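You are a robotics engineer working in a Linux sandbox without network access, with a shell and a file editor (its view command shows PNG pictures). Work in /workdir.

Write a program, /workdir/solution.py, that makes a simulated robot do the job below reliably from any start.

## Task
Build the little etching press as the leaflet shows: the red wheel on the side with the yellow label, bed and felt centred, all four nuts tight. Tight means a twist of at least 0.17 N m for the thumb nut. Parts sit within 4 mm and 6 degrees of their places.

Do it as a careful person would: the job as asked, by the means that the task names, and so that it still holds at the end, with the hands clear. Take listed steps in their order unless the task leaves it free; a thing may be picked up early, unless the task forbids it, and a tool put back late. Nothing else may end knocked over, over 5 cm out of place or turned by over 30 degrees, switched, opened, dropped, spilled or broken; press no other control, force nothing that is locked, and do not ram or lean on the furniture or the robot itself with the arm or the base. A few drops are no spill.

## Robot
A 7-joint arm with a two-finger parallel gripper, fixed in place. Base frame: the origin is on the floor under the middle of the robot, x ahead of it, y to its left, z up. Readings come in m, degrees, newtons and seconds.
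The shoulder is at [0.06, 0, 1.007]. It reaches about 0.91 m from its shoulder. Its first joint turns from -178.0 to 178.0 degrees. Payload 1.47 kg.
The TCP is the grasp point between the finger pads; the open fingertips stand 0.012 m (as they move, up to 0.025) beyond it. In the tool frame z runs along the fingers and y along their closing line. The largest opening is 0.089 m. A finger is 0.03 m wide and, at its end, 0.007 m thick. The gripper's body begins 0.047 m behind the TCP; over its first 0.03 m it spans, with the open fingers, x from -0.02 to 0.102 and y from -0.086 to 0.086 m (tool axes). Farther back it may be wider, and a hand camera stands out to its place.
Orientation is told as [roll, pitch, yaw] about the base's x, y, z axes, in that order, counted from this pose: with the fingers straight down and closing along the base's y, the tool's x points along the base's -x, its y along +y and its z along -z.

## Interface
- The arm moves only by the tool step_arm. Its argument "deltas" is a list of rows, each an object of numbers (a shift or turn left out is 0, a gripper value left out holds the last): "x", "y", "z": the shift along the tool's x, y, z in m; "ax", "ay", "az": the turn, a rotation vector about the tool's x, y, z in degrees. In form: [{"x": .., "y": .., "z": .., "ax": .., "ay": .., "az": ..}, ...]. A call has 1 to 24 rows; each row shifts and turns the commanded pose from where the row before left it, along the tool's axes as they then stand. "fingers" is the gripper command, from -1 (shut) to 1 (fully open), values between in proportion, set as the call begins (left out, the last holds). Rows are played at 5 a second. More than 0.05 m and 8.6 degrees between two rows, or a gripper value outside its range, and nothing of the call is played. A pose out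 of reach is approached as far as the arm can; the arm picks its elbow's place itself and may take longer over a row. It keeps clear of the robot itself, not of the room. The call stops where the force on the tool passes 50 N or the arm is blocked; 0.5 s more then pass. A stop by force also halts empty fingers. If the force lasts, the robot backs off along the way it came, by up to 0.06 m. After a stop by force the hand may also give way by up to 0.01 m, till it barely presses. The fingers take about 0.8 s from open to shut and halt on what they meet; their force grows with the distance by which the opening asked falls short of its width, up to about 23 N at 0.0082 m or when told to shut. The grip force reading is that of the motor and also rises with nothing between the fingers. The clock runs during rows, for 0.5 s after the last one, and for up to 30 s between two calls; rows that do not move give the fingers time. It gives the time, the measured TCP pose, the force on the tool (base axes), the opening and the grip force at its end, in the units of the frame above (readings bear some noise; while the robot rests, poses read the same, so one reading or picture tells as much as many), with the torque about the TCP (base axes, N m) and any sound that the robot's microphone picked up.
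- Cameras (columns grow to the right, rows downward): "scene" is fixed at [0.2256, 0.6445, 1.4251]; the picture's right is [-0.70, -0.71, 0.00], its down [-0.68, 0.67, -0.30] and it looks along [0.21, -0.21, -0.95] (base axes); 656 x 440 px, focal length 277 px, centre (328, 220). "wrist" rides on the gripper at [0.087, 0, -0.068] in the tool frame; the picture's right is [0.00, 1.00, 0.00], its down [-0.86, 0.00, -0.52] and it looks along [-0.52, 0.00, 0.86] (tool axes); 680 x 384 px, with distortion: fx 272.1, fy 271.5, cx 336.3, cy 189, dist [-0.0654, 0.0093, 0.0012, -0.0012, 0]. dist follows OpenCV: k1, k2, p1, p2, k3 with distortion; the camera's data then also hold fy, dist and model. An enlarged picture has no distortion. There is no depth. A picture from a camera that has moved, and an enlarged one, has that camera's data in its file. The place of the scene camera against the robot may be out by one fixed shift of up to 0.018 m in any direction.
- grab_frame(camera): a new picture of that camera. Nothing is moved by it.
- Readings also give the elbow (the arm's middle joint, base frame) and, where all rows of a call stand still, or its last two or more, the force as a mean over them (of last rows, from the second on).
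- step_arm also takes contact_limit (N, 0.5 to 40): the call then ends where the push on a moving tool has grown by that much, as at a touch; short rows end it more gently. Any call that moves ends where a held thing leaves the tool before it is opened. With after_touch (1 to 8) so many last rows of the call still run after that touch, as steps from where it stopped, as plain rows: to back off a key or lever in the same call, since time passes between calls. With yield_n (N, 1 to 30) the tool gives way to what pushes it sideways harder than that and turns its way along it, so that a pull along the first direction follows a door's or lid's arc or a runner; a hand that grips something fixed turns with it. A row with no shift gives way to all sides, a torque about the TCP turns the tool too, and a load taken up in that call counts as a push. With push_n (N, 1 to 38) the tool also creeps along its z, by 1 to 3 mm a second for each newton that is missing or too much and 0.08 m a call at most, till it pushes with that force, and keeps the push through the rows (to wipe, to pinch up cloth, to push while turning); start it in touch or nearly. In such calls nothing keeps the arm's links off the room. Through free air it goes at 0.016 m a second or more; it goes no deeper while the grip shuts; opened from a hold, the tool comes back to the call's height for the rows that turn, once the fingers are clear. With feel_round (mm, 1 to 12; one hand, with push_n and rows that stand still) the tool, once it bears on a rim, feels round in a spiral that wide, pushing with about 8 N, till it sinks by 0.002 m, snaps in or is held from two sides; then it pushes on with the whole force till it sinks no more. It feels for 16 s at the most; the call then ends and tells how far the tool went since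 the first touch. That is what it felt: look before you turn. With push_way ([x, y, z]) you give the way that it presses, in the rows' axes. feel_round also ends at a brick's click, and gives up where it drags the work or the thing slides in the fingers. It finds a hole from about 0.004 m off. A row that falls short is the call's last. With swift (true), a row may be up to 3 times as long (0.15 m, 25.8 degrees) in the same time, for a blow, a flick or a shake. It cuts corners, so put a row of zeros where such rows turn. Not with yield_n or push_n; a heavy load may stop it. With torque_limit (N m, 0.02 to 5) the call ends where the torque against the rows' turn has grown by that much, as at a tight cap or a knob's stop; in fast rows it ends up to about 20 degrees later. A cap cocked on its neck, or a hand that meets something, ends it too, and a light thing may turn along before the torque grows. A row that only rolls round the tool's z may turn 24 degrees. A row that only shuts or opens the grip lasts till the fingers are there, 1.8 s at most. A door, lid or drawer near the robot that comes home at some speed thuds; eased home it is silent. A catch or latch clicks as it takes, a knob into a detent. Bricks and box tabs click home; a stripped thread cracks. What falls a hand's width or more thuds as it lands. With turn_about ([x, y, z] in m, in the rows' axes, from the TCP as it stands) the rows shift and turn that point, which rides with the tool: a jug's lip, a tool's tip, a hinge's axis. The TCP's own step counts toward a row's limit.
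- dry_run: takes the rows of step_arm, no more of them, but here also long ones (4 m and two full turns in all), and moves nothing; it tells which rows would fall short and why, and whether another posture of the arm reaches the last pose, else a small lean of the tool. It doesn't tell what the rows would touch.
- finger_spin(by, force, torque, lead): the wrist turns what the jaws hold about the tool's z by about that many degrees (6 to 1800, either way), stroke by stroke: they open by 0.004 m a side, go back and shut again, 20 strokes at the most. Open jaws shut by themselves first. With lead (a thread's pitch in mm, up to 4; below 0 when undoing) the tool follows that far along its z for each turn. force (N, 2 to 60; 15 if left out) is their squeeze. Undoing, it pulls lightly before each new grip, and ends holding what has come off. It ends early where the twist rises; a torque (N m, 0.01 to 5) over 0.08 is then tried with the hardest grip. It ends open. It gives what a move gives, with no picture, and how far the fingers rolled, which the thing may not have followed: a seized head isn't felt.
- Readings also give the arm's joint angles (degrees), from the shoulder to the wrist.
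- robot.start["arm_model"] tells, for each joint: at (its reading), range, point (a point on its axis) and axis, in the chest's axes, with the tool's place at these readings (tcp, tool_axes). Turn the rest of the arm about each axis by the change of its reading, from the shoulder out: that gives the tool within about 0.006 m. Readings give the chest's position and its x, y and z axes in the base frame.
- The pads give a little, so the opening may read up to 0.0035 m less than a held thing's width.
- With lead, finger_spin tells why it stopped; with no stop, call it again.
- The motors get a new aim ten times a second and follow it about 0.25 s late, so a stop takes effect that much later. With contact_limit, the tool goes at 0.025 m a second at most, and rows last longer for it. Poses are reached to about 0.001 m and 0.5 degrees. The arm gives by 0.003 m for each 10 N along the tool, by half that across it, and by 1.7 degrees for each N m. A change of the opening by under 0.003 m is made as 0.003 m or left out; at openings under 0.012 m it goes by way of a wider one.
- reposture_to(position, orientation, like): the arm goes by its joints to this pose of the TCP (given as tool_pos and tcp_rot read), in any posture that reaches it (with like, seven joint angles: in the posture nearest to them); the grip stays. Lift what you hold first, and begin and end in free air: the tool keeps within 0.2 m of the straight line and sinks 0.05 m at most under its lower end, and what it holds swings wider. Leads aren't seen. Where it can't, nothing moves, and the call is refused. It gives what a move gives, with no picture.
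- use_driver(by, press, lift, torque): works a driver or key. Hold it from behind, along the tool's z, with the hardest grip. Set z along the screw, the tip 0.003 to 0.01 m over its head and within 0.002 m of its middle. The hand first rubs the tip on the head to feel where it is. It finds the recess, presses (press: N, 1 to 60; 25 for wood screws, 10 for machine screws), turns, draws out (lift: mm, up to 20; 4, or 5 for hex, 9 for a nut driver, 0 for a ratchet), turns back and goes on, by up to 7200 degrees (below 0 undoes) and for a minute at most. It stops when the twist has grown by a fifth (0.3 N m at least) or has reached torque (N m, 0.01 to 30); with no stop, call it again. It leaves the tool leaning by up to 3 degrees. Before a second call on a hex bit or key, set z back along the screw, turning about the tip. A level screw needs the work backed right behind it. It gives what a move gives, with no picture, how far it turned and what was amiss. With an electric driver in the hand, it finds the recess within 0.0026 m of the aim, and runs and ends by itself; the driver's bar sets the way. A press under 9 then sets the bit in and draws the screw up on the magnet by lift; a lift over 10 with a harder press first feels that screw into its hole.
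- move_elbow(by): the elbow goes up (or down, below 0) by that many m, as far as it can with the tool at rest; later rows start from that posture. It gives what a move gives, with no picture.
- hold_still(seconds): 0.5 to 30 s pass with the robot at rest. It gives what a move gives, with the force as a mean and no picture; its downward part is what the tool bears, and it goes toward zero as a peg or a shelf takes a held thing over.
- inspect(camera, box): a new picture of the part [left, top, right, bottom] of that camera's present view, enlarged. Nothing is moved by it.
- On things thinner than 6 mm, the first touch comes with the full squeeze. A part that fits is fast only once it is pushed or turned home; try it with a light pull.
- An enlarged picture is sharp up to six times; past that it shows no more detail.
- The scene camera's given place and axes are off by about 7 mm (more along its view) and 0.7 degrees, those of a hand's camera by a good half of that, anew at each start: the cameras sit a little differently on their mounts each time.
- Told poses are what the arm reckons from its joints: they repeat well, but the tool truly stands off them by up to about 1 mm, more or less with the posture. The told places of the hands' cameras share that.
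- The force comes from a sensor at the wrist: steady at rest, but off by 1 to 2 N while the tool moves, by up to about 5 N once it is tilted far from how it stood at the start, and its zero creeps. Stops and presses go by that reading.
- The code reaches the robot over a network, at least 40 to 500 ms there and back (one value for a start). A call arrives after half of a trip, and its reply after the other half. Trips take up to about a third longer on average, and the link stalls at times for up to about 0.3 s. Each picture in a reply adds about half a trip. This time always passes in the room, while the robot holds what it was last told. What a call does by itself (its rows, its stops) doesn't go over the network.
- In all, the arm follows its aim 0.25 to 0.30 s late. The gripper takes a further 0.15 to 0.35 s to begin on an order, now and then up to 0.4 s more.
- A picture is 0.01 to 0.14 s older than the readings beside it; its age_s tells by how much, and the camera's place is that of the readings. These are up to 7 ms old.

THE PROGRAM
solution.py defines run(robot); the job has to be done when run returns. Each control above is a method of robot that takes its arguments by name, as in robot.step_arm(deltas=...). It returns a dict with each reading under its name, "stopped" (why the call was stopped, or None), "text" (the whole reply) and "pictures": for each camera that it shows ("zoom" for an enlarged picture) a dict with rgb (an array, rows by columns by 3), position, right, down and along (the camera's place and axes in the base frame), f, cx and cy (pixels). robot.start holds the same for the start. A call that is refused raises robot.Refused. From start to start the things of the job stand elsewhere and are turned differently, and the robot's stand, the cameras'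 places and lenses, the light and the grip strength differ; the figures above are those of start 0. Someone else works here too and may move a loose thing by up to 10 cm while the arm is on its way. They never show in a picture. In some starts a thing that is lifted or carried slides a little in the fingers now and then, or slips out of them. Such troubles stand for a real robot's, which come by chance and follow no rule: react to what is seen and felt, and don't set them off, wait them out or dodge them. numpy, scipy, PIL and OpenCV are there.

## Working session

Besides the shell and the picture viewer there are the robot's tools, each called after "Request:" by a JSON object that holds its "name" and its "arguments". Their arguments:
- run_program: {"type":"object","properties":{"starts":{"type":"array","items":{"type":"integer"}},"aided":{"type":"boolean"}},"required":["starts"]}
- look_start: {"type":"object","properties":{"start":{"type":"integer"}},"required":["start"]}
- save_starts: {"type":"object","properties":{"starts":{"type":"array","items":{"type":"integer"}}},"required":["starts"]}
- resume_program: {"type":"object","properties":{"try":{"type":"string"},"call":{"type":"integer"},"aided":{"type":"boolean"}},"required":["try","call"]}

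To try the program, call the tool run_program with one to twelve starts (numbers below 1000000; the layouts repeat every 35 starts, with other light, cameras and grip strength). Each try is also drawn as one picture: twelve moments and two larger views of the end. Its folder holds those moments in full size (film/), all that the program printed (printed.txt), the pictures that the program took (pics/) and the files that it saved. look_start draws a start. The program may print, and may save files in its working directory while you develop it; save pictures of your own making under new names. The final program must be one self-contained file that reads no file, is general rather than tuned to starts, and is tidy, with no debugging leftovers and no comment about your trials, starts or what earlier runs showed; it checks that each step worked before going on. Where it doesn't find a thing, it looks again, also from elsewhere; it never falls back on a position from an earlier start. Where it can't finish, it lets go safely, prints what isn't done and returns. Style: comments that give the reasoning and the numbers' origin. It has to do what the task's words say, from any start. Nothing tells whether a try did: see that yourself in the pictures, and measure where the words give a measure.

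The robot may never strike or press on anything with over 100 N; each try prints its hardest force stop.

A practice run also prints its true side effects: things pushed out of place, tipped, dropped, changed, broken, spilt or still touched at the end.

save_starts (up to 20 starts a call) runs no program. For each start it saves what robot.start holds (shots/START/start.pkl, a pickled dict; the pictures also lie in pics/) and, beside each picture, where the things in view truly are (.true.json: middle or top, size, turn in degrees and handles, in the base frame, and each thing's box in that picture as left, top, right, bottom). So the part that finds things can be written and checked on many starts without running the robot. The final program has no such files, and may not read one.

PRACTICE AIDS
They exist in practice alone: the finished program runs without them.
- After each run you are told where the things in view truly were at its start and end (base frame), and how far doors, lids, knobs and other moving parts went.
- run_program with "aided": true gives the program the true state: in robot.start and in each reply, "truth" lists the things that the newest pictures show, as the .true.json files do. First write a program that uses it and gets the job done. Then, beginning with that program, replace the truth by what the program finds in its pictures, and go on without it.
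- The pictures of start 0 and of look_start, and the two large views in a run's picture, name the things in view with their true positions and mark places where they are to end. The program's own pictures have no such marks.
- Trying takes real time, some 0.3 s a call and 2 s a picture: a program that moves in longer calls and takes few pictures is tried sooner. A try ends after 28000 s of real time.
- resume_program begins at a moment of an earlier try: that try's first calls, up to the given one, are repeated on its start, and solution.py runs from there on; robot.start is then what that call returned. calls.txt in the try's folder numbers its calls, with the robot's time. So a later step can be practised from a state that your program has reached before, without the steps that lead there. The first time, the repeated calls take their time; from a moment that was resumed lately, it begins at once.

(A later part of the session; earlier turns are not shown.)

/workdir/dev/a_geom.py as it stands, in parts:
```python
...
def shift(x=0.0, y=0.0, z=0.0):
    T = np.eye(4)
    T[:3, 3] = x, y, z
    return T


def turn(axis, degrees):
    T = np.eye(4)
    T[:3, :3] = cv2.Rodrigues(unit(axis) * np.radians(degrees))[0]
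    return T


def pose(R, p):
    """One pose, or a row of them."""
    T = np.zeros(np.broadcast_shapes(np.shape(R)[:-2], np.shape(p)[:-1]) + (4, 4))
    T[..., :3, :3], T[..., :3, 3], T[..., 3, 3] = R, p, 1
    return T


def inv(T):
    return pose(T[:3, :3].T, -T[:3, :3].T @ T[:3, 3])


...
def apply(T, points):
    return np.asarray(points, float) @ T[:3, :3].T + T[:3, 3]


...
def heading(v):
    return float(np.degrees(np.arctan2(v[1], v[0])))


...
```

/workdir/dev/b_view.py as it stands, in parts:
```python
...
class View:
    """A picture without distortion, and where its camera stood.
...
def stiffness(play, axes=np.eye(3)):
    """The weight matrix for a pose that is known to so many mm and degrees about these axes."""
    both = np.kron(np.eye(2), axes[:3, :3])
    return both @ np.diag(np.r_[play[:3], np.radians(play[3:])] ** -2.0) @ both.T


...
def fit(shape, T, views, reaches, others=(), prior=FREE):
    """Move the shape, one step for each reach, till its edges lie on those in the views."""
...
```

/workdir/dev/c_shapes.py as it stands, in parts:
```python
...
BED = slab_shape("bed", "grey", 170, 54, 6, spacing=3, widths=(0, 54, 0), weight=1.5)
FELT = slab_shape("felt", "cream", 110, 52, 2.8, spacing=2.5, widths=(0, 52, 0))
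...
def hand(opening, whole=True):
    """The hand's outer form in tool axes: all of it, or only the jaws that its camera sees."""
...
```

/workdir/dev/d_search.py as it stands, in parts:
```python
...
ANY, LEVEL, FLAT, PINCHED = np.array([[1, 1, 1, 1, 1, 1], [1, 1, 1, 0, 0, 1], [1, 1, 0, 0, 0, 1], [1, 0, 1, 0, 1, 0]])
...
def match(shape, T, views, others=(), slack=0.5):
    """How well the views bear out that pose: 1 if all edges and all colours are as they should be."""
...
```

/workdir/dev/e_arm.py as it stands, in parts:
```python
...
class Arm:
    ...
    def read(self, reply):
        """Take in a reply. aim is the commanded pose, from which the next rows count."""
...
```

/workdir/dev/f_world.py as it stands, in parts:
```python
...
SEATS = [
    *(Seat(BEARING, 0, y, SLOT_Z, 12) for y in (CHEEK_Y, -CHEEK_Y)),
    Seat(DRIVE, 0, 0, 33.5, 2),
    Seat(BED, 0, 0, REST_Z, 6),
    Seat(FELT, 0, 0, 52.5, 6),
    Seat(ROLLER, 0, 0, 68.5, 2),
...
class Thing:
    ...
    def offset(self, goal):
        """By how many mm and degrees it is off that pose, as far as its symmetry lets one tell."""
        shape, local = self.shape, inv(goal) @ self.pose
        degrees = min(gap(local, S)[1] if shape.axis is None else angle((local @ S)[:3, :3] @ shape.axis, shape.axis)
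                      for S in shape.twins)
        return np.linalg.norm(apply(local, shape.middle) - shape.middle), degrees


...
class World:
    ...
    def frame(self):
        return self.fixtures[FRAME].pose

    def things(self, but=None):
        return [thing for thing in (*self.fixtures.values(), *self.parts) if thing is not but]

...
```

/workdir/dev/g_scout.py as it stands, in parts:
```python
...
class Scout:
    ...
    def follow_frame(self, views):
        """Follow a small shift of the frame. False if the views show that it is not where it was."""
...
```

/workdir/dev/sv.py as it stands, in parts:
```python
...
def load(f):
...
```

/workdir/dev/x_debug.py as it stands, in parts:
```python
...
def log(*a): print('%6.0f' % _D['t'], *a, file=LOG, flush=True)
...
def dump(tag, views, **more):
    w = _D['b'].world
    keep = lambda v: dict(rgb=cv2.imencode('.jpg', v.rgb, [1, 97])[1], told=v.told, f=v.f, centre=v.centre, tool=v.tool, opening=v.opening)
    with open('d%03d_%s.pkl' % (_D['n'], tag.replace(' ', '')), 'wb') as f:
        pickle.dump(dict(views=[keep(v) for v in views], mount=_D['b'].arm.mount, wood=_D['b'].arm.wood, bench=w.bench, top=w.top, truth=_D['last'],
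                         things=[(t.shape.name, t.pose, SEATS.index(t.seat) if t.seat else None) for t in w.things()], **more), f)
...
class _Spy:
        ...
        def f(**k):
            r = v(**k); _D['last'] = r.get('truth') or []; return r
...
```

```bash
cd /workdir && grep -h -E "  slab" runs/01[79]_start*/log.txt | cut -c1-150; grep -h "examine felt" runs/01[79]_start*/log.txt | cut -c1-170
```

```text
   600   slab bed F[ 0.3 -0.1 46.3] up[-0.  0.  1.] yaw 0.1 err [ 0.4  0.2 -0.2] true tilt 0 yaw -46.0
   600   slab felt F[-0.6  0.9 52. ] up[ 0.01 -0.01  1.  ] yaw 0.2 err [ 0.5 -0.5 -0.1] true tilt 0 yaw -46.0
  1803   slab bed F[ 0.5  0.2 46.3] up[-0.  0.  1.] yaw 0.1 err [ 0.8  0.2 -0.2] true tilt 0 yaw -46.0
  1803   slab felt F[-0.6  1.3 52. ] up[ 0.01 -0.01  1.  ] yaw -0.0 err [ 0.9 -0.3 -0.1] true tilt 0 yaw -46.0
   548   slab bed F[-0.1 -0.1 52.2] up[-0. -0. -1.] yaw -179.7 err [-0.1 -0.7 -0.6] true tilt 0 yaw -92.0
   548   slab felt F[ 0.7  0.5 52.2] up[ 0.01 -0.    1.  ] yaw -179.4 err [-0.5 -0.5 -0.3] true tilt 0 yaw 88.0
  1826   slab bed F[ 0.1  0.4 52.2] up[-0. -0. -1.] yaw -179.8 err [ 0.7 -0.9 -0.6] true tilt 0 yaw -92.0
  1826   slab felt F[ 0.5  0.2 52.2] up[ 0.01 -0.    1.  ] yaw -179.7 err [-0.6 -1.3 -0.3] true tilt 0 yaw 88.0
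   551   slab bed F[ 1.6  0.4 46.6] up[-0.   -0.01  1.  ] yaw -0.0 err [-0.1 -0.3  0.1] true tilt 0 yaw -56.0
   551   slab felt F[ 1.9 -0.5 52.7] up[0. 0. 1.] yaw 179.8 err [ 0.5 -0.5  0.6] true tilt 0 yaw -55.0
  1742   slab bed F[ 1.7  0.7 46.6] up[-0.   -0.01  1.  ] yaw -0.2 err [-0.2 -0.4  0.2] true tilt 0 yaw -56.0
  1742   slab felt F[ 2.5 -0.3 52.7] up[0. 0. 1.] yaw 179.8 err [ 0.1 -0.2  0.7] true tilt 0 yaw -55.0
   600   slab bed F[-1.8 -0.5 52.3] up[ 0.    0.01 -1.  ] yaw -179.9 err [-1.3 -0.2 -0.3] true tilt 0 yaw 176.0
   600   slab felt F[-1.5 -0.1 52. ] up[0.   0.03 1.  ] yaw 179.8 err [-1.   0.2 -0.2] true tilt 0 yaw 176.0
  1747   slab bed F[-1.5 -0.2 52.3] up[ 0.    0.01 -1.  ] yaw 179.6 err [-1.2 -0.  -0.2] true tilt 0 yaw 176.0
  1747   slab felt F[-1.3 -0.  52. ] up[0.   0.03 1.  ] yaw -180.0 err [-0.9  0.2 -0.2] true tilt 0 yaw 176.0
   568   slab bed F[ 0.1 -0.4 46.1] up[0. 0. 1.] yaw -0.1 err [ 0.1 -0.6  0.6] true tilt 0 yaw -61.0
   568   slab felt F[ 1.2 -0.1 54.6] up[-0.01 -0.04 -1.  ] yaw 0.3 err [ 0.8 -0.4  0.7] true tilt 0 yaw 120.0
  2421   slab bed F[ 0.1  0.1 46.1] up[0. 0. 1.] yaw -0.0 err [ 0.9 -0.1  0.5] true tilt 0 yaw -61.0
  2421   slab felt F[ 0.9 -0.1 54.6] up[-0.01 -0.04 -1.  ] yaw 0.2 err [ 1.1 -0.   0.6] true tilt 0 yaw 120.0
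   789   slab bed F[ 1.1  0.3 52. ] up[-0.   -0.01 -1.  ] yaw 0.4 err [ 0.6  0.4 -0.9] true tilt 0 yaw -40.0
   789   slab felt F[ 0.7  0.3 54.9] up[-0. -0. -1.] yaw 0.1 err [ 0.3 -0.2 -0.3] true tilt 0 yaw -40.0
  2003   slab bed F[ 0.9 -0.  52. ] up[-0.   -0.01 -1.  ] yaw 0.1 err [ 0.3  0.7 -1. ] true tilt 0 yaw -40.0
  2003   slab felt F[ 0.8  0.3 54.9] up[-0. -0. -1.] yaw 0.0 err [ 0.4  0.1 -0.4] true tilt 0 yaw -40.0
   713   slab bed F[-1.  -0.3 46.3] up[0. 0. 1.] yaw 179.9 err [-0.6  0.3 -1. ] true tilt 0 yaw -50.0
   713   slab felt F[ 0.8 -0.3 52.4] up[ 0. -0.  1.] yaw 0.3 err [-0.5 -0.2 -0.4] true tilt 0 yaw -50.0
  1125   slab bed F[-0.8 -0.2 46.3] up[0. 0. 1.] yaw 180.0 err [-0.7  0.2 -0.9] true tilt 0 yaw -50.0
  1125   slab felt F[ 0.7 -0.3 52.4] up[ 0. -0.  1.] yaw 0.3 err [-0.8  0.  -0.4] true tilt 0 yaw -50.0
  2118   slab bed F[-0.6 -0.1 46.3] up[0. 0. 1.] yaw 179.9 err [-0.4  0.  -0.9] true tilt 0 yaw -50.0
  2118   slab felt F[ 0.7 -0.1 52.4] up[ 0. -0.  1.] yaw 0.4 err [-0.5  0.  -0.4] true tilt 0 yaw -50.0
   620   slab bed F[-0.2  0.  51.9] up[ 0.  0. -1.] yaw -0.2 err [-0.6 -0.9 -0.5] true tilt 0 yaw 32.0
   620   slab felt F[ 1.  -0.6 52.2] up[-0. -0.  1.] yaw 179.9 err [-1.  -0.1  0.2] true tilt 0 yaw -148.0
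  3741   slab bed F[-0.7  0.1 51.9] up[ 0.  0. -1.] yaw -0.1 err [-0.5 -0.8 -0.6] true tilt 0 yaw 32.0
  3741   slab felt F[ 0.4 -0.6 52.2] up[-0. -0.  1.] yaw 179.9 err [0.1 0.3 0.1] true tilt 0 yaw -148.0
   553   slab bed F[ 0.7 -0.3 46.2] up[-0.  0.  1.] yaw 0.2 err [0.8 0.3 0.7] true tilt 0 yaw -60.0
   553   slab felt F[-0.9  0.3 54.8] up[ 0.    0.01 -1.  ] yaw 0.1 err [ 0.5 -0.1  1. ] true tilt 0 yaw -60.0
  1834   slab bed F[ 0.7 -0.2 46.2] up[-0.  0.  1.] yaw 0.3 err [0.9 0.2 0.6] true tilt 0 yaw -60.0
  1834   slab felt F[-0.9  0.3 54.8] up[ 0.    0.01 -1.  ] yaw 0.1 err [ 0.6 -0.1  0.9] true tilt 0 yaw -60.0
   655   slab bed F[ 0.3  0.1 52.2] up[-0.  0. -1.] yaw 179.7 err [-0.1 -0.4 -0.4] true tilt 0 yaw -47.0
   808   slab bed F[ 0.1  0.5 52.2] up[-0.  0. -1.] yaw 179.6 err [-0.4 -0.6 -0.4] true tilt 0 yaw -47.0
   808   slab felt F[-27.1  -0.1  56. ] up[-0.01 -0.04 -1.  ] yaw 179.6 err [ 18.9 -19.9   0.9] true tilt 0 yaw 133.0
   965   slab bed F[ 0.3  0.4 52.2] up[-0.  0. -1.] yaw 179.6 err [-0.2 -0.4 -0.4] true tilt 0 yaw -47.0
   965   slab felt F[-27.5  -0.1  52.5] up[-0.    0.03  1.  ] yaw 179.9 err [ 19.2 -20.3   0.2] true tilt 0 yaw 133.0
   692   slab bed F[13.2  0.6 46.3] up[-0.  0.  1.] yaw 180.0 err [ 0.1 -0.5 -0.6] true tilt 0 yaw 136.0
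   705   slab bed F[ 0.7  0.9 46.2] up[-0.  0.  1.] yaw 179.9 err [ 1.4  0.4 -0.6] true tilt 0 yaw 139.0
   705   slab felt F[ 1.5 -0.2 52. ] up[-0.   -0.06  1.  ] yaw -0.1 err [ 1.2  0.  -0.5] true tilt 180 yaw 139.0
  1946   slab bed F[ 0.6  0.6 46.2] up[-0.  0.  1.] yaw 179.8 err [ 1.   0.1 -0.6] true tilt 0 yaw 138.0
  1946   slab felt F[31.3  0.5 51.9] up[-0.   -0.06  1.  ] yaw -0.5 err [ 23.  -20.2  -0.5] true tilt 180 yaw 139.0
   681   slab bed F[ 0.   0.5 45.9] up[0. 0. 1.] yaw 179.6 err [-0.6  1.4  0.3] true tilt 0 yaw -44.0
   681   slab felt F[-0.9 -1.3 51.8] up[0.01 0.02 1.  ] yaw -0.5 err [-0.5  0.7  0.6] true tilt 0 yaw 136.0
  2086   slab bed F[ 0.5  0.9 45.9] up[0. 0. 1.] yaw 179.9 err [0.2 1.2 0.3] true tilt 0 yaw -44.0
  2086   slab felt F[-0.6 -0.9 51.8] up[0.01 0.02 1.  ] yaw -0.6 err [0.1 0.6 0.6] true tilt 0 yaw 136.0
   622   slab bed F[ 0.3 -0.1 52.2] up[ 0. -0. -1.] yaw -179.9 err [-1.  -1.4 -0.7] true tilt 0 yaw -133.0
   622   slab felt F[ 0.  -0.6 52.4] up[-0.  0.  1.] yaw -0.4 err [-0.8 -0.9 -0.2] true tilt 0 yaw -133.0
  1953   slab bed F[-0.4 -0.4 52.2] up[ 0. -0. -1.] yaw -179.7 err [-0.5 -2.  -0.8] true tilt 0 yaw -133.0
  1953   slab felt F[-0.3 -0.6 52.4] up[-0.  0.  1.] yaw -0.3 err [-0.3 -1.1 -0.2] true tilt 0 yaw -133.0
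   558   slab bed F[ 0.4 -0.3 51.6] up[ 0.   -0.01 -1.  ] yaw -179.9 err [-0.   0.8 -0.5] true tilt 0 yaw 154.0
   558   slab felt F[-0.2  0.1 52.9] up[-0.   -0.01  1.  ] yaw 180.0 err [ 0.7 -0.6  1.2] true tilt 0 yaw 154.0
  1860   slab bed F[ 1.2 -0.  51.6] up[ 0.   -0.01 -1.  ] yaw 179.8 err [ 0.7  0.8 -0.6] true tilt 0 yaw 154.0
  1860   slab felt F[-1.5  2.6 52.9] up[-0.   -0.01  1.  ] yaw -177.1 err [-0.6  0.4  1.1] true tilt 0 yaw 157.0
   919   slab bed F[-1.2 -0.3 46.1] up[0.   0.02 1.  ] yaw 179.9 err [ 0.4  0.3 -0.2] true tilt 0 yaw 139.0
   919   slab felt F[ 0.7  0.5 55.8] up[-0.    0.05 -1.  ] yaw -0.0 err [0.4 0.7 1.1] true tilt 0 yaw -40.0
  2236   slab bed F[-1.1  0.1 46.1] up[0.   0.02 1.  ] yaw -180.0 err [ 0.7  0.8 -0.2] true tilt 0 yaw 139.0
  2236   slab felt F[ 0.6 -0.  55.8] up[-0.    0.05 -1.  ] yaw 0.5 err [-1.1 -0.4  1. ] true tilt 0 yaw -40.0
   464   examine felt 0.62 moved [0.3 0.9 0. ] F[-312.7 -105.6   18.8] up[ 0. -0. -1.] yaw 6.6 err [1.  0.6 0.1] true tilt 0 yaw -40.0 frame [0. 0. 0.] -0.00 pic 17
   522   examine felt 0.66 moved [ 0.4  1.2 -0.5] F[-0.5  0.9 52. ] up[ 0.01 -0.01  1.  ] yaw 0.0 err [ 0.7 -0.6 -0.1] true tilt 0 yaw -46.0 frame [-0.1   0.22 -0.02] -0.
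   407   examine felt 0.69 moved [ 0.1 -0.  -0. ] F[-300.6 -107.4   16.2] up[-0.  0.  1.] yaw 5.5 err [ 0.5 -0.5 -0.1] true tilt 0 yaw -87.0 frame [0. 0. 0.] -0.00 pic 15
   474   examine felt 0.70 moved [ 0.2 -1.3 -0.4] F[ 1.   0.4 52.2] up[ 0.01 -0.    1.  ] yaw -179.5 err [-0.6 -0.7 -0.2] true tilt 0 yaw 88.0 frame [ 0.28 -0.15 -0.02] -
   416   examine felt 0.71 moved [ 0.6  0.8 -0. ] F[291.5  84.8  19.1] up[-0.    0.02 -1.  ] yaw -171.2 err [-0.   0.6  0.5] true tilt 0 yaw -47.0 frame [0. 0. 0.] -0.00 
   471   examine felt 0.62 moved [-0.9  2.5  0.2] F[ 2.4 -0.6 52.7] up[0. 0. 1.] yaw -179.9 err [ 0.3 -0.   0.5] true tilt 0 yaw -55.0 frame [ 0.16 -0.06  0.04] -0.06 pic
   449   examine felt 0.68 moved [ 0.1  0.6 -0.5] F[-263.4  163.    19.4] up[-0. -0. -1.] yaw 140.3 err [-2.  -0.1  0.4] true tilt 0 yaw -43.0 frame [0. 0. 0.] 0.00 pic 1
   515   examine felt 0.67 moved [-1.2  0.4 -0.5] F[-1.1  0.5 52. ] up[0.   0.03 1.  ] yaw 180.0 err [-0.8  0.7 -0.2] true tilt 0 yaw 176.0 frame [-0.12 -0.22 -0.02] 0.14
   418   examine felt 0.60 moved [-0.1  0.5 -0.4] F[-290.8 -123.4   16.5] up[-0.    0.01  1.  ] yaw -162.0 err [0.6 0.5 1.6] true tilt 0 yaw -43.0 frame [0. 0. 0.] -0.00 
   482   examine felt 0.66 moved [ 0.4 -0.7 -0.7] F[ 1.   0.2 54.6] up[-0.01 -0.04 -1.  ] yaw 0.1 err [1.1 0.2 0.7] true tilt 0 yaw 120.0 frame [-0.21 -0.12  0.  ] 0.02 p
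   444   examine felt 0.65 moved [ 0.3  0.7 -0.5] F[-309.6  -53.6   16.1] up[-0.    0.01  1.  ] yaw 180.0 err [ 0.3  0.4 -0.5] true tilt 0 yaw -41.0 frame [0. 0. 0.] -0.0
   511   examine felt 0.70 moved [ 1.9  1.2 -0.9] F[311.4 -68.7   7.1] up[0. 0. 1.] yaw -139.3 err [-0.2  0.7 -0.1] true tilt 0 yaw -180.0 frame [0. 0. 0.] -0.00 pic 17
   568   examine felt 0.70 moved [ 0.7  4.2 -0.2] F[309.3 -64.7   6.9] up[0. 0. 1.] yaw 40.8 err [-0.4 -0.1 -0.3] true tilt 0 yaw -180.0 frame [0. 0. 0.] -0.00 pic 20
   632   examine felt 0.68 moved [ 0.7 -0.7  0.1] F[309.8 -65.5   7. ] up[0. 0. 1.] yaw 40.7 err [ 0.3 -0.8 -0.2] true tilt 0 yaw -180.0 frame [0. 0. 0.] -0.00 pic 23
   696   examine felt 0.77 moved [ 0.3 -0.3 -0.4] F[ 0.8  0.2 54.9] up[-0. -0. -1.] yaw 0.2 err [ 0.4 -0.3 -0.3] true tilt 0 yaw -40.0 frame [-0.32 -0.31 -0.04] -0.09 pic
   501   examine felt 0.77 moved [ 0.   0.  -0.5] F[-302.9 -109.5   16.3] up[-0.    0.01  1.  ] yaw 172.1 err [-1.2 -0.9 -0.2] true tilt 0 yaw -58.0 frame [0. 0. 0.] 0.00
   573   examine felt 0.61 moved [-0.2  0.3  0.1] F[-303.3 -109.4   19.2] up[ 0.  0. -1.] yaw -8.1 err [-1.4 -0.6 -0.1] true tilt 0 yaw -58.0 frame [0. 0. 0.] 0.00 pic 21
   632   examine felt 0.68 moved [ 0.5 -0.7 -0.1] F[ 0.6 -0.3 52.4] up[ 0. -0.  1.] yaw 0.6 err [-0.6 -0.2 -0.4] true tilt 0 yaw -50.0 frame [ 0.18  0.26 -0.03] -0.02 pic
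   473   examine felt 0.63 moved [0.6 0.5 1.1] F[  77.3 -259.5   19.6] up[-0. -0. -1.] yaw -79.7 err [-0.1  1.   0.7] true tilt 0 yaw -48.0 frame [0. 0. 0.] -0.00 pic 15
   538   examine felt 0.64 moved [-0.9 -0.  -0.3] F[ 1.1 -0.4 52.2] up[-0. -0.  1.] yaw 179.9 err [-0.7  0.1  0.2] true tilt 0 yaw -148.0 frame [-0.3  -0.05 -0.05] -0.02 
   419   examine felt 0.63 moved [0.1 0.4 0.1] F[-290.6 -122.8   16.3] up[-0.  0.  1.] yaw -162.3 err [0.7 0.5 1.5] true tilt 0 yaw -43.0 frame [0. 0. 0.] 0.00 pic 15
   474   examine felt 0.65 moved [-0.3  1.2 -0.5] F[-0.9  0.3 54.8] up[ 0.    0.01 -1.  ] yaw 0.2 err [0.1 0.2 1. ] true tilt 0 yaw -60.0 frame [-0.33  0.04 -0.04] -0.00 
   502   examine felt 0.74 moved [-0.1  1.   0.7] F[297.5  39.6  19.4] up[-0.    0.01 -1.  ] yaw -15.5 err [-0.8 -0.1  0.3] true tilt 0 yaw -62.0 frame [0. 0. 0.] 0.00 pi
   568   examine felt 0.71 moved [ 0.4  0.1 -0.7] F[297.3  39.2  18.7] up[ 0.    0.01 -1.  ] yaw 164.5 err [-0.4  0.1 -0.4] true tilt 0 yaw -62.0 frame [0. 0. 0.] 0.00 pi
   673   examine felt 0.70 moved [-0.9 -0.2 -0.5] F[294.2  56.4  19.4] up[-0.    0.01 -1.  ] yaw -178.3 err [-0.7 -0.2  0.3] true tilt 0 yaw -45.0 frame [0. 0. 0.] 0.00 p
   735   examine felt 0.64 moved [-0.8 -0.1  0.7] F[ 0.   0.6 56. ] up[-0.01 -0.04 -1.  ] yaw -179.9 err [-0.6 -0.6  0.9] true tilt 0 yaw 133.0 frame [0.47 0.12 0.  ] -0.
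   821   examine felt 0.43 moved [ 1.6 -2.8 -0.1] F[-29.7   0.4  55.8] up[ 0. -0. -1.] yaw 0.0 err [ 20.5 -22.7   0.8] true tilt 0 yaw 133.0 frame [-0.53  0.06  0.01] -0.
   890   examine felt 0.68 moved [-21.1  22.   -0.5] F[ 0.5  0.6 52.5] up[-0.    0.03  1.  ] yaw -179.8 err [-0.7 -0.7  0.2] true tilt 0 yaw 133.0 frame [-0.14 -0.05  0. 
   973   examine felt 0.35 moved [ 0.5 -0.7 -0.7] F[-28.3  -0.1  54.6] up[ 0.01  0.04 -1.  ] yaw 179.8 err [ 19.7 -21.1  -0.5] true tilt 0 yaw 133.0 frame [-0.16  0.07 -0
   414   examine felt 0.66 moved [0.1 0.  0.6] F[-302.4 -101.5   16.4] up[ 0. -0.  1.] yaw 176.7 err [ 0.5 -0.3  0.1] true tilt 0 yaw -48.0 frame [0. 0. 0.] -0.00 pic 15
   563   examine felt 0.56 moved [0.4 0.6 0.7] F[-239.7  -64.9   58. ] up[ 0.87  0.01 -0.49] yaw 174.1 err [ 0.9  0.8 -0.6] true tilt 120 yaw 133.0 frame [0. 0. 0.] -0.00
   620   examine felt 0.60 moved [ 1.5 -1.9 -0.5] F[ 2.4 -0.3 52. ] up[-0.   -0.06  1.  ] yaw -0.2 err [ 1.5 -0.5 -0.4] true tilt 180 yaw 139.0 frame [0.05 0.02 0.02] 0.0
   447   examine felt 0.77 moved [0.7 0.1 0.8] F[-322.8  -77.3   29.7] up[ 0.36 -0.01  0.93] yaw 174.2 err [-0.7  0.7  0.8] true tilt 21 yaw -49.0 frame [0. 0. 0.] 0.00 p
   525   examine felt 0.69 moved [ -1.    3.6 -13.9] F[-325.5  -75.4   15.8] up[0.   0.01 1.  ] yaw -7.4 err [-0.7  1.3  0.9] true tilt 0 yaw -51.0 frame [0. 0. 0.] 0.00 
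   591   examine felt 0.66 moved [-1.  -0.6 -0.7] F[-0.8 -0.8 51.8] up[0.01 0.02 1.  ] yaw -0.1 err [0.4 0.6 0.6] true tilt 0 yaw 136.0 frame [ 0.41 -0.31 -0.02] -0.14 pi
   482   examine felt 0.65 moved [0.7 0.5 0.1] F[-60.9 294.5  16.2] up[0.01 0.   1.  ] yaw -91.6 err [-0.2 -0.7 -0.1] true tilt 0 yaw -45.0 frame [0. 0. 0.] -0.00 pic 17
   542   examine felt 0.61 moved [ 0.2 -0.4 -0.1] F[-0.2 -0.5 52.4] up[-0.  0.  1.] yaw -0.4 err [-0.8 -0.9 -0.1] true tilt 0 yaw -133.0 frame [ 0.02  0.12 -0.  ] 0.10 pi
   414   examine felt 0.74 moved [0.6 0.5 1.6] F[-310.3   41.6   16. ] up[-0.  0.  1.] yaw 160.9 err [-0.4  0.2  0.5] true tilt 0 yaw -45.0 frame [0. 0. 0.] -0.00 pic 15
   478   examine felt 0.64 moved [0.3 0.1 0.4] F[ 0.4  0.1 52.9] up[-0.   -0.01  1.  ] yaw 179.8 err [ 1.  -0.5  1.2] true tilt 0 yaw 154.0 frame [-0.13  0.08 -0.  ] 0.30
   548   examine felt 0.70 moved [-0.5  0.4  1. ] F[-309.7  -54.3   18.7] up[ 0.01  0.02 -1.  ] yaw -0.2 err [-0.6  0.5  0.2] true tilt 0 yaw -41.0 frame [0. 0. 0.] -0.00
   623   examine felt 0.66 moved [0.5 0.3 0.2] F[-309.5  -53.7   16.2] up[-0.    0.01  1.  ] yaw 179.8 err [-0.2  0.8  0.4] true tilt 0 yaw -41.0 frame [0. 0. 0.] -0.00 p
   686   examine felt 0.67 moved [ 0.6 -0.6  0.5] F[ 0.8  0.  55.8] up[-0.    0.05 -1.  ] yaw 0.4 err [-0.3  0.3  1.1] true tilt 0 yaw -40.0 frame [ 0.04 -0.13  0.04] -0.
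```

```bash
cd /workdir && cat > dev/t25.py <<'EOF'
# collect the pictures of every follow_slabs call
exec(open('/workdir/dev/sv.py').read())
import re
cases=[]
for d in sorted(glob.glob('/workdir/runs/01[679]_start*')):
    if not os.path.exists(d+'/log.txt'): continue
    calls=[l.split() for l in open(d+'/calls.txt')]
    ins=[float(c[1]) for c in calls if len(c)>3 and c[3]=='inspect']
    pics=sorted(glob.glob(d+'/pics/*_zoom.json'),key=lambda f:int(os.path.basename(f).split('_')[0]))
    lines=open(d+'/log.txt').read().splitlines()
    ov=sorted(glob.glob(d+'/o*_slabs.jpg'))
    beds=[i for i,l in enumerate(lines) if '  slab bed' in l]
    if len(pics)!=len(ins) or len(ov)!=len(beds): print(d,len(pics),len(ins),len(ov),len(beds)); continue
    for i,o in zip(beds,ov):
        if 'slab felt' not in lines[i+1]: continue
        t=float(lines[i].split()[0]); n=int(os.path.basename(o)[1:4])
        k=max(j for j,x in enumerate(ins) if x<=t+0.6)
        prev=[f for f in sorted(glob.glob(d+'/d*.pkl')) if int(os.path.basename(f)[1:4])<n][-1]
        cases.append((d,prev,pics[k-3:k+1],lines[i],lines[i+1]))
pickle.dump(cases,open('/workdir/dev/slabcases.pkl','wb')); print(len(cases))
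EOF
python3 dev/t25.py
```

```text
46
```

```bash
cd /workdir && cat > dev/t26.py <<'EOF'
exec(open('/workdir/dev/sv.py').read())
cases=pickle.load(open('/workdir/dev/slabcases.pkl','rb'))
np.set_printoptions(suppress=True,precision=1,linewidth=200)
def pic(f,D,b):
    p=json.load(open(f)); p['rgb']=cv2.imread(f[:-4]+'png')[...,::-1].copy()
    v=View(p,D['mount'],D['wood']); v.tool=v.told@inv(b.arm.camera); v.opening=89; v.blockers=[(hand(89,False),v.tool)]
    return v
def case(c):
    d,prev,pics,l1,l2=c
    D,V,b=load(prev); w=b.world
    V=[pic(f,D,b) for f in pics]
    if 'index' in D and not D['list'][D['index']].seat:
        p=D['list'][D['index']]; p.seat=min([s for s in SEATS if s.shape is p.shape],key=lambda s:p.offset(w.frame@s.pose)[0])
    b.scout.follow_frame(V[1::2])
    slabs=[p for p in w.parts if p.shape in (BED,FELT)]; slabs.sort(key=lambda p:p.shape is FELT)
    return b,V[::2],slabs
def flat(w,slab):
    x,y,_=apply(inv(w.frame),slab.middle)
    return w.frame@shift(x,y)@slab.seat.pose@turn(Z,heading((inv(w.frame)@slab.pose)[:3,0]))
if __name__=='__main__':
  for c in cases:
    b,V,slabs=case(c); w=b.world; out=os.path.basename(c[0])+' '+c[3].split()[0]
    for s in slabs:
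        s.pose=flat(w,s); others=w.things(s)
        prior=stiffness(np.where(FLAT,[20,20,20,60,60,60],0.02))
        T=fit(s.shape,s.pose,V,(2,1.5,1,.7,.5),others,prior); s.pose=T
        sc=match(s.shape,T,V,others)
        alt=[]
        for dx in (-30,-15,-6,6,15,30):
            U=fit(s.shape,w.frame@shift(dx)@inv(w.frame)@T,V,(1.5,1,.7,.5),others,prior); alt.append(match(s.shape,U,V,others))
        out+=' | %s %.2f alt %s'%((inv(w.frame)@T)[:2,3],sc,' '.join('%.2f'%a for a in alt))
    print(out,flush=True)
EOF
python3 dev/t26.py
```

```text
016_start16 630 | [ 0.4 -0.4] 0.67 alt 0.31 0.37 0.43 0.42 0.34 0.28 | [0.8 0.8] 0.58 alt 0.28 0.25 0.29 0.29 0.22 0.20
016_start16 1817 | [ 0.5 -0.5] 0.63 alt 0.28 0.36 0.40 0.39 0.33 0.27 | [0.6 0.7] 0.48 alt 0.26 0.23 0.27 0.28 0.23 0.21
016_start18 535 | [ 1.6 -0.4] 0.51 alt 0.27 0.31 0.37 0.34 0.29 0.31 | [0.8 0.2] 0.42 alt 0.36 0.26 0.28 0.28 0.26 0.28
016_start18 1721 | [ 1.3 -0.9] 0.55 alt 0.33 0.33 0.39 0.39 0.32 0.25 | [ 0.1 -0.1] 0.42 alt 0.30 0.28 0.26 0.25 0.28 0.40
016_start2 839 | [-0.1 -0.2] 0.50 alt 0.23 0.28 0.34 0.35 0.29 0.25 | [ 1.8 -0.5] 0.53 alt 0.29 0.25 0.31 0.32 0.28 0.28
016_start2 2186 | [ 0.9 -0.2] 0.63 alt 0.30 0.37 0.47 0.43 0.34 0.20 | [2.3 0.3] 0.46 alt 0.24 0.20 0.23 0.22 0.17 0.19
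016_start4 686 | [-0.8 -0.8] 0.53 alt 0.28 0.33 0.34 0.36 0.27 0.25 | [-0.6 -0.2] 0.62 alt 0.36 0.34 0.41 0.40 0.35 0.33
016_start4 1858 | [-1.6 -0.4] 0.65 alt 0.35 0.34 0.39 0.33 0.29 0.28 | [-1.5 -0.2] 0.57 alt 0.33 0.24 0.26 0.28 0.28 0.31
016_start5 683 | [0.6 0.6] 0.61 alt 0.32 0.36 0.41 0.39 0.35 0.27 | [ 1.8 -0.1] 0.55 alt 0.38 0.31 0.34 0.32 0.30 0.27
016_start5 2023 | [0.8 0.4] 0.59 alt 0.31 0.36 0.34 0.34 0.28 0.19 | [2.  0.9] 0.57 alt 0.36 0.26 0.29 0.30 0.27 0.20
016_start7 572 | [-0.1 -0.5] 0.58 alt 0.26 0.32 0.37 0.36 0.30 0.25 | [-0.2 -0.1] 0.48 alt 0.19 0.19 0.23 0.24 0.19 0.26
016_start7 1693 | [-0.  -0.3] 0.58 alt 0.27 0.28 0.35 0.36 0.33 0.36 | [-0.4 -0. ] 0.39 alt 0.15 0.15 0.22 0.25 0.24 0.30
016_start8 600 | [0.3 0.2] 0.54 alt 0.31 0.32 0.39 0.40 0.33 0.31 | [1.2 0.6] 0.55 alt 0.34 0.29 0.33 0.32 0.34 0.32
016_start9 624 | [ 0.7 -0.1] 0.67 alt 0.34 0.33 0.42 0.44 0.35 0.24 | [1.7 0.1] 0.68 alt 0.31 0.27 0.32 0.31 0.24 0.19
016_start9 1771 | [0.8 0.1] 0.65 alt 0.30 0.33 0.42 0.42 0.37 0.38 | [ 1.7 -0.1] 0.50 alt 0.25 0.24 0.26 0.25 0.23 0.26
017_start1 600 | [ 0.3 -0.1] 0.57 alt 0.24 0.27 0.36 0.40 0.37 0.29 | [-0.7  0.9] 0.50 alt 0.26 0.30 0.30 0.30 0.27 0.40
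017_start1 1803 | [0.5 0.2] 0.55 alt 0.29 0.32 0.39 0.39 0.33 0.26 | [-0.7  1.4] 0.41 alt 0.16 0.16 0.21 0.24 0.24 0.33
017_start10 548 | [-0.2 -0.2] 0.64 alt 0.33 0.38 0.43 0.44 0.36 0.34 | [0.6 0.6] 0.69 alt 0.34 0.32 0.38 0.37 0.31 0.26
017_start10 1826 | [-0. -0.] 0.56 alt 0.28 0.31 0.37 0.36 0.31 0.29 | [0.4 0.6] 0.56 alt 0.32 0.26 0.29 0.25 0.20 0.18
017_start11 551 | [1.6 0.4] 0.59 alt 0.23 0.29 0.36 0.35 0.37 0.27 | [ 1.8 -0.6] 0.42 alt 0.20 0.22 0.24 0.25 0.20 0.28
017_start11 1742 | [1.7 0.6] 0.55 alt 0.24 0.28 0.34 0.37 0.33 0.26 | [ 2.5 -0.3] 0.39 alt 0.26 0.22 0.24 0.21 0.15 0.18
017_start12 600 | [-1.7 -0.5] 0.49 alt 0.25 0.28 0.32 0.35 0.29 0.25 | [-1.4 -0. ] 0.61 alt 0.29 0.29 0.35 0.39 0.33 0.41
017_start12 1747 | [-0.6 -0.4] 0.53 alt 0.20 0.30 0.30 0.30 0.25 0.23 | [-1.2 -0.2] 0.43 alt 0.28 0.17 0.21 0.24 0.24 0.22
017_start15 568 | [0.2 0. ] 0.63 alt 0.27 0.31 0.40 0.41 0.35 0.30 | [ 1.1 -0.2] 0.50 alt 0.23 0.23 0.26 0.29 0.28 0.35
017_start15 2421 | [ 0.1 -0.4] 0.63 alt 0.27 0.29 0.38 0.39 0.34 0.29 | [ 0.9 -0.1] 0.55 alt 0.22 0.21 0.23 0.25 0.22 0.25
017_start19 789 | [ 1.  -0.6] 0.51 alt 0.24 0.27 0.32 0.31 0.25 0.22 | [0.6 0.3] 0.68 alt 0.45 0.38 0.44 0.42 0.36 0.38
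017_start19 2003 | [ 1.  -0.3] 0.71 alt 0.39 0.39 0.46 0.39 0.36 0.33 | [ 0.7 -0.1] 0.57 alt 0.35 0.23 0.26 0.26 0.24 0.22
017_start3 713 | [-1.  -0.3] 0.58 alt 0.27 0.32 0.33 0.33 0.29 0.24 | [ 0.9 -0.3] 0.48 alt 0.23 0.26 0.30 0.29 0.27 0.33
017_start3 1125 | [-0.5 -0.2] 0.54 alt 0.24 0.34 0.35 0.34 0.27 0.22 | [ 1.2 -0.2] 0.41 alt 0.17 0.20 0.25 0.26 0.22 0.19
017_start3 2118 | [-0.6 -0.1] 0.65 alt 0.35 0.36 0.40 0.40 0.33 0.29 | [ 0.7 -0.1] 0.45 alt 0.18 0.19 0.23 0.24 0.24 0.32
017_start8 620 | [-1.  -0.3] 0.55 alt 0.29 0.31 0.39 0.39 0.34 0.30 | [ 0.8 -0.6] 0.54 alt 0.28 0.23 0.29 0.28 0.26 0.22
017_start8 3741 | [-0.4 -0. ] 0.57 alt 0.29 0.34 0.41 0.42 0.37 0.35 | [ 0.7 -0.7] 0.40 alt 0.25 0.19 0.22 0.24 0.20 0.17
019_start15 553 | [ 1.1 -0.1] 0.66 alt 0.29 0.31 0.40 0.43 0.35 0.27 | [-0.5  0.3] 0.56 alt 0.14 0.22 0.28 0.28 0.23 0.35
019_start15 1834 | [ 0.7 -0.3] 0.65 alt 0.34 0.34 0.43 0.45 0.39 0.30 | [-0.9  0.5] 0.49 alt 0.15 0.19 0.24 0.25 0.21 0.31
019_start35 808 | [0.2 0.5] 0.59 alt 0.28 0.36 0.41 0.40 0.36 0.34 | [ 0.1 -0. ] 0.36 alt 0.31 0.26 0.27 0.25 0.19 0.15
019_start35 965 | [0.4 0.5] 0.56 alt 0.25 0.34 0.38 0.37 0.32 0.32 | [ 0.2 -0. ] 0.35 alt 0.29 0.26 0.26 0.24 0.18 0.15
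019_start44 705 | [0.7 0.7] 0.63 alt 0.32 0.32 0.40 0.35 0.28 0.29 | [1.5 0.7] 0.47 alt 0.17 0.20 0.25 0.29 0.27 0.33
019_start44 1946 | [0.6 0.5] 0.62 alt 0.32 0.33 0.41 0.40 0.32 0.34 | [1.3 0.6] 0.37 alt 0.20 0.20 0.22 0.28 0.28 0.44
019_start48 681 | [-0.4  0.7] 0.67 alt 0.33 0.39 0.47 0.40 0.34 0.30 | [-1.1 -1. ] 0.47 alt 0.26 0.21 0.25 0.26 0.24 0.28
019_start48 2086 | [-0.1  0.2] 0.64 alt 0.37 0.42 0.46 0.40 0.34 0.26 | [-0.8 -1.1] 0.43 alt 0.21 0.19 0.26 0.28 0.27 0.25
019_start49 622 | [0.4 0.1] 0.62 alt 0.33 0.36 0.43 0.42 0.42 0.38 | [ 0.  -0.5] 0.55 alt 0.31 0.29 0.31 0.27 0.22 0.28
019_start49 1953 | [-0.4 -0.4] 0.58 alt 0.25 0.32 0.40 0.41 0.37 0.38 | [-0.3 -0.6] 0.46 alt 0.17 0.19 0.23 0.25 0.21 0.30
019_start52 558 | [ 1.  -0.1] 0.65 alt 0.20 0.31 0.37 0.43 0.32 0.25 | [-0.4  0.7] 0.62 alt 0.19 0.20 0.25 0.31 0.24 0.27
019_start52 1860 | [ 0.9 -0.1] 0.59 alt 0.27 0.29 0.36 0.33 0.32 0.23 | [-0.9 -0.4] 0.30 alt 0.25 0.15 0.16 0.16 0.16 0.24
019_start54 919 | [-1.7 -0.3] 0.63 alt 0.30 0.32 0.40 0.42 0.30 0.20 | [0.5 0.3] 0.57 alt 0.20 0.23 0.28 0.27 0.19 0.23
019_start54 2236 | [-1.5  0.1] 0.56 alt 0.36 0.37 0.40 0.37 0.31 0.26 | [0.9 0.7] 0.35 alt 0.09 0.14 0.18 0.21 0.19 0.19
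```

```bash
cd /workdir && sed -n '/slab felt/,$p' runs/019_start52/log.txt | grep -v "spin" | cut -c1-200 | head -90
```

```text
   558   slab felt F[-0.2  0.1 52.9] up[-0.   -0.01  1.  ] yaw 180.0 err [ 0.7 -0.6  1.2] true tilt 0 yaw 154.0
   558 == seat 6 pressure block 1 cpu 152
   581   examine pressure block 0.65 moved [ 0.4  0.6 -0.3] F[271.6 -93.6   7.3] up[-0. -0.  1.] yaw 66.5 err [0.6 0.8 0.1] true tilt 0 yaw -140.0 frame [0. 0. 0.] -0.00 pic 22
   581   plan pressure block 2 c2.5 w17 tip[-2.5  0.   7.9] lean 8 7 lift 0
   602   grip 16.9 off [-0.33 -0.54  0.07] F [0.  0.1 0.3] j [ 39.8  52.4 -24.5  76.2  27.9  49.6 -32. ]
   613   in hand [-0.01 -0.01 -0.34] [ 0.04 -0.25 -0.04] 0.71 err [-0.1  1.1  0. ] true tilt 0 yaw 154.0 goal [-0.36  0.32 -0.  ] pic 23
   621      play 1.5  F [-0.1 -0.1  2.1] M [ 0.    0.05 -0.03] F[-0.7 37.4 75.7] up[ 0. -0.  1.] yaw 0.1
   621   lowered, left -0.8
   628 == seat 6 pressure block 2 cpu 155
   641   examine pressure block 0.66 moved [ 0.2  0.4 -0.4] F[ 0.9 37.3 76.2] up[-0.05 -0.    1.  ] yaw -0.2 err [ 0.1 -0.   0.1] true tilt 3 yaw 154.0 frame [-0.5   0.19 -0.04] 0.03 pic 24
   641 == seat 7 pressure block 1 cpu 156
   661   examine pressure block 0.81 moved [ 0.7  0.4 -0.6] F[ 386.4 -186.6   -0.4] up[-0. -0.  1.] yaw 45.3 err [0.3 0.6 0.2] true tilt 0 yaw -161.0 frame [0. 0. 0.] -0.00 pic 25
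   661   plan pressure block 2 c2.4 w17 tip[-2.5  0.   7.9] lean 8 7 lift 0
   682   grip 17.2 off [-0.05 -0.08 -0.55] F [ 0.  -0.3  0.5] j [ 31.7  60.1 -33.8  67.4  36.6  54.9 -25.2]
   693   in hand [-0.02 -0.05 -0.24] [-0.07  0.28 -0.05] 0.71 err [0.5 0.8 0.2] true tilt 0 yaw 154.0 goal [ 0.33 -0.09 -0.  ] pic 26
   698      play 1.5 stopped in row 8: the force on the tool changed by as much a F [ 0.4 -0.1  0.7] M [-0.02  0.07 -0.05] F[  0.9 -36.8  91.8] up[-0. -0.  1.] yaw 0.1
   700      play None  F [ 0.1 -0.3  0.2] M [ 0.03  0.06 -0.04] F[  0.6 -36.9  90.4] up[-0.  0.  1.] yaw 0.1
   701      play None  F [ 0.3 -0.4  0.1] M [ 0.02  0.09 -0.04] F[  0.3 -36.8  89.7] up[-0.  0.  1.] yaw 0.1
   703      play None  F [0.3 0.  0.7] M [ 0.    0.11 -0.04] F[  0.4 -36.8  88.7] up[-0. -0.  1.] yaw 0.1
   706      play 1.5 stopped in row 11: the force on the tool changed by as much  F [ 0.  -0.4  0.9] M [-0.02  0.09 -0.04] F[  0.1 -36.8  76. ] up[-0.  0.  1.] yaw 0.1
   706   lowered, left -0.5
   710 == seat 7 pressure block 2 cpu 159
   724   examine pressure block 0.80 moved [ 0.5  0.4 -0.9] F[  0.  -36.4  75.6] up[-0. -0.  1.] yaw 0.2 err [-0.2  0.7  0.5] true tilt 1 yaw 154.0 frame [ 0.23  0.05 -0.04] -0.05 pic 27
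   724 == seat 8 yoke bar 1 cpu 161
   737   examine yoke bar 0.69 moved [-0.   0.5  0.6] F[193.9 -22.3  24.7] up[-0.01 -0.03 -1.  ] yaw 160.8 err [0.5 0.  0.5] true tilt 0 yaw -45.0 frame [0. 0. 0.] -0.00 pic 28
   737   plan yoke bar 4 c2.7 w72 tip[ 0.  -1.9  8.6] lean 6 7 lift 2
   754   grip 72.0 off [ 0.55 -0.67 -0.32] F [0.1 0.5 0.6] j [ 49.2  58.4 -28.6  67.2  31.2  55.8 -28.1]
   760   in hand [-0.03 -0.   -0.38] [-0.35  4.96  0.05] 0.72 err [-0.3  1.   0.7] true tilt 2 yaw -26.0 goal [ 0.29 -0.36  0.  ] pic 29
   767      play 1.5  F [ 0.4  0.1 -0.5] M [ 0.11  0.03 -0.05] F[ -0.5  36.9 105.1] up[ 0. -0. -1.] yaw -179.8
   767   lowered, left 0.3
   774 == seat 8 yoke bar 2 cpu 164
   787   examine yoke bar 0.71 moved [-0.6 -0.7  0.4] F[-0.1 36.2 93.4] up[-0.    0.02  1.  ] yaw 180.0 err [0.2 0.1 1.1] true tilt 0 yaw -26.0 frame [-0.09 -0.25 -0.  ] -0.02 pic 30
   787 == seat 9 yoke bar 1 cpu 166
   800   examine yoke bar 0.68 moved [ 0.3  0.8 -0.5] F[294.1 -56.6  16.4] up[0.01 0.02 1.  ] yaw 160.8 err [0.6 0.4 0. ] true tilt 0 yaw -45.0 frame [0. 0. 0.] -0.00 pic 31
   800   plan yoke bar 4 c3.0 w72 tip[ 0.  -0.9  0.4] lean 14 14 lift 2
   816   grip 72.0 off [-0.66  0.14 -0.06] F [ 0.2 -0.2  0.3] j [ 38.7  60.3 -26.8  65.1  36.9  49.7 -40.1]
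   826   in hand [-0.03 -0.    0.42] [-0.25  2.19  0.04] 0.78 err [-0.2  0.2 -0.9] true tilt 2 yaw -26.0 goal [-0.01  0.04 -0.  ] pic 32
   833      play 1.5  F [ 0.3 -0.4 -0.9] M [ 0.05  0.06 -0.03] F[ -0.2 -36.9  94.8] up[-0.  0.  1.] yaw -179.9
   833   lowered, left -0.2
   840 == seat 9 yoke bar 2 cpu 169
   853   examine yoke bar 0.73 moved [0.4 0.4 0.3] F[  0.2 -36.7 101.1] up[ 0.  0. -1.] yaw -0.1 err [-0.2  0.5  1.1] true tilt 0 yaw -26.0 frame [-0.03  0.27 -0.  ] -0.02 pic 33
   853 == seat 10 thumb nut 1 cpu 171
   865   examine thumb nut 0.72 moved [0.3 0.9 0.5] F[125.1 -98.6   7.6] up[-0. -0.  1.] yaw -131.5 err [0.1 0.4 0.9] true tilt 0 yaw -54.0 frame [0. 0. 0.] -0.00 pic 34
   865   plan thumb nut 24 c2.9 w25 tip[0. 0. 5.] lean 0 0 lift 0
   881   grip 24.7 off [-0.19 -0.12 -0.03] F [ 0.1 -0.2  0.4] j [ 59.2  43.1 -30.8  93.9  26.9  50.6 -11.4]
   889   in hand [-0.01 -0.03  0.09] [-0.21  0.4   0.  ] 0.79 err [0.3 0.9 0.4] true tilt 0 yaw 24.0 goal [ 0.48 -0.29 -0.  ] pic 35
   894      play 1.5 stopped in row 6: the force on the tool changed by as much a F [0.  0.  0.5] M [ 0.02  0.04 -0.03] F[ 26.7  36.6 107.3] up[-0.   -0.01  1.  ] yaw -47.4
   894   lowered, left 0.3
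  1066 == seat 10 thumb nut 2 cpu 173
  1085   examine thumb nut 0.81 moved [ 0.  -0.1 -0.3] F[ 27.   37.  100.7] up[-0. -0.  1.] yaw -118.2 err [0. 0. 0.] true tilt 0 yaw 5.0 frame [ 0.17 -0.19 -0.01] 0.15 pic 36
  1085 == seat 11 thumb nut 1 cpu 175
  1099   examine thumb nut 0.59 moved [0.4 0.7 0.4] F[ 118.5 -156.2    7.6] up[-0. -0.  1.] yaw -19.5 err [-0.3  0.3  0.9] true tilt 0 yaw -92.0 frame [0. 0. 0.] -0.00 pic 37
  1099   plan thumb nut 24 c1.7 w25 tip[0. 0. 5.] lean 0 0 lift 0
  1115   grip 24.7 off [ 0.41 -0.22 -0.72] F [0.6 0.  0.5] j [ 26.3  29.9   5.6 109.5  -4.3  40.8   2.4]
  1122   in hand [-0.01 -0.04 -0.49] [-0.24  0.46  0.  ] 0.80 err [-0.1  0.4  1. ] true tilt 0 yaw -15.0 goal [ 0.14 -0.34 -0.  ] pic 38
  1128      play 1.5 stopped in row 7: the force on the tool changed by as much a F [0.3 0.3 0.4] M [-0.01  0.09 -0.03] F[-27.9 -37.1 107.4] up[ 0. -0.  1.] yaw -44.4
  1128   lowered, left 0.4
  1298 == seat 11 thumb nut 2 cpu 177
  1313   examine thumb nut 0.55 moved [-0.1  0.7 -0.4] F[-27.7 -36.3 100.7] up[-0. -0.  1.] yaw -47.1 err [ 0.2  1.4 -0. ] true tilt 0 yaw -36.0 frame [ 0.35 -0.11 -0.01] 0.07 pic 39
  1313 == seat 12 thumb nut 1 cpu 178
  1328   examine thumb nut 0.73 moved [ 0.5  0.6 -0.4] F[ 236.4 -180.6    7.5] up[-0. -0.  1.] yaw 117.8 err [-0.2  1.1  0.7] true tilt 0 yaw -107.0 frame [0. 0. 0.] -0.00 pic 40
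  1328   plan thumb nut 24 c1.7 w25 tip[0. 0. 5.] lean 0 0 lift 0
  1346   grip 24.4 off [ 0.15 -0.2  -0.01] F [ 0.4 -0.1  0.4] j [16.2 38.8  5.6 94.5 -4.7 46.9 -1.3]
  1354   in hand [-0.01 -0.02 -0.15] [-0.19  0.3   0.  ] 0.78 err [-0.3  0.6  0.4] true tilt 0 yaw -28.0 goal [-0.21 -0.34 -0.  ] pic 41
  1360      play 1.5 stopped in row 7: the force on the tool changed by as much a F [0.1 0.2 0.2] M [ 0.    0.06 -0.02] F[ 25.8 -36.9 107.3] up[ 0. -0.  1.] yaw -49.9
  1360   lowered, left 0.3
  1533 == seat 12 thumb nut 2 cpu 180
  1547   examine thumb nut 0.59 moved [-0.5  0.4 -0.2] F[ 26.7 -37.1 100.8] up[-0. -0.  1.] yaw 90.5 err [-0.3  0.5  0.1] true tilt 0 yaw -48.0 frame [-0.34  0.19 -0.  ] -0.04 pic 42
  1547 == seat 13 thumb nut 1 cpu 182
  1566   examine thumb nut 0.77 moved [0.5 0.7 0.2] F[376.5 -94.4   0.2] up[-0. -0.  1.] yaw 34.4 err [0.1 0.4 1.3] true tilt 0 yaw 38.0 frame [0. 0. 0.] -0.00 pic 43
  1566   plan thumb nut 24 None
  1566   clear away thumb nut
  1566   plan thumb nut 60 c2.6 w25 tip[-8.9  0.   8.6] lean 22 0 lift 0
  1588   grip 24.7 off [-0.42 -0.15  0.49] F [0.2 0.1 0.2] j [17.5 58.6  0.8 68.2 -5.2 30.9  9. ]
  1597   in hand [ 0.   -0.04  0.53] [-0.23 -0.08 -0.01] 0.79 err [0.  0.3 0.7] true tilt 22 yaw 57.0 goal [0. 0. 0.] pic 44
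  1602      play 1.5  F [0.4 0.1 1.4] M [-0.03  0.02 -0.03] F[ 118.8 -153.2   10.5] up[0.21 0.31 0.93] yaw -124.3
  1602   lowered, left -0.7
  1606 == seat 13 thumb nut 2 cpu 184
  1618   examine thumb nut 0.73 moved [-2.4 -1.4 -3.2] F[ 118.4 -153.5    7.4] up[-0. -0.  1.] yaw 75.4 err [-0.1  0.8  0.7] true tilt 0 yaw 52.0 frame [0. 0. 0.] -0.00 pic 45
  1618   plan thumb nut 24 c2.2 w25 tip[0. 0. 5.] lean 0 0 lift 0
  1638   grip 24.7 off [-0.6  -0.36  0.18] F [ 0.3 -0.2  0.3] j [ 22.7  30.5   9.8 109.3  -8.2  40.7  10.9]
  1647   in hand [ 0.01 -0.03 -0.01] [-0.19 -0.37 -0.  ] 0.81 err [0.2 0.4 0. ] true tilt 0 yaw 137.0 goal [ 0.01 -0.39 -0.  ] pic 46
  1652      play 1.5  F [-0.3 -0.4  2.1] M [-0.08  0.09 -0.05] F[-27.7  36.6 106.8] up[-0.01  0.    1.  ] yaw -43.0
  1652   lowered, left -0.2
  1824 == seat 13 thumb nut 3 cpu 187
  1843   examine thumb nut 0.73 moved [ 0.2 -0.  -0.3] F[-27.1  37.3 100.7] up[-0. -0.  1.] yaw 40.6 err [0.6 0.5 0. ] true tilt 0 yaw 114.0 frame [ 0.22 -0.26  0.  ] -0.07 pic 47
  1860   slab bed F[ 1.2 -0.  51.6] up[ 0.   -0.01 -1.  ] yaw 179.8 err [ 0.7  0.8 -0.6] true tilt 0 yaw 154.0
  1860   slab felt F[-1.5  2.6 52.9] up[-0.   -0.01  1.  ] yaw -177.1 err [-0.6  0.4  1.1] true tilt 0 yaw 157.0
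  1863 END cpu 190 MB 411
```

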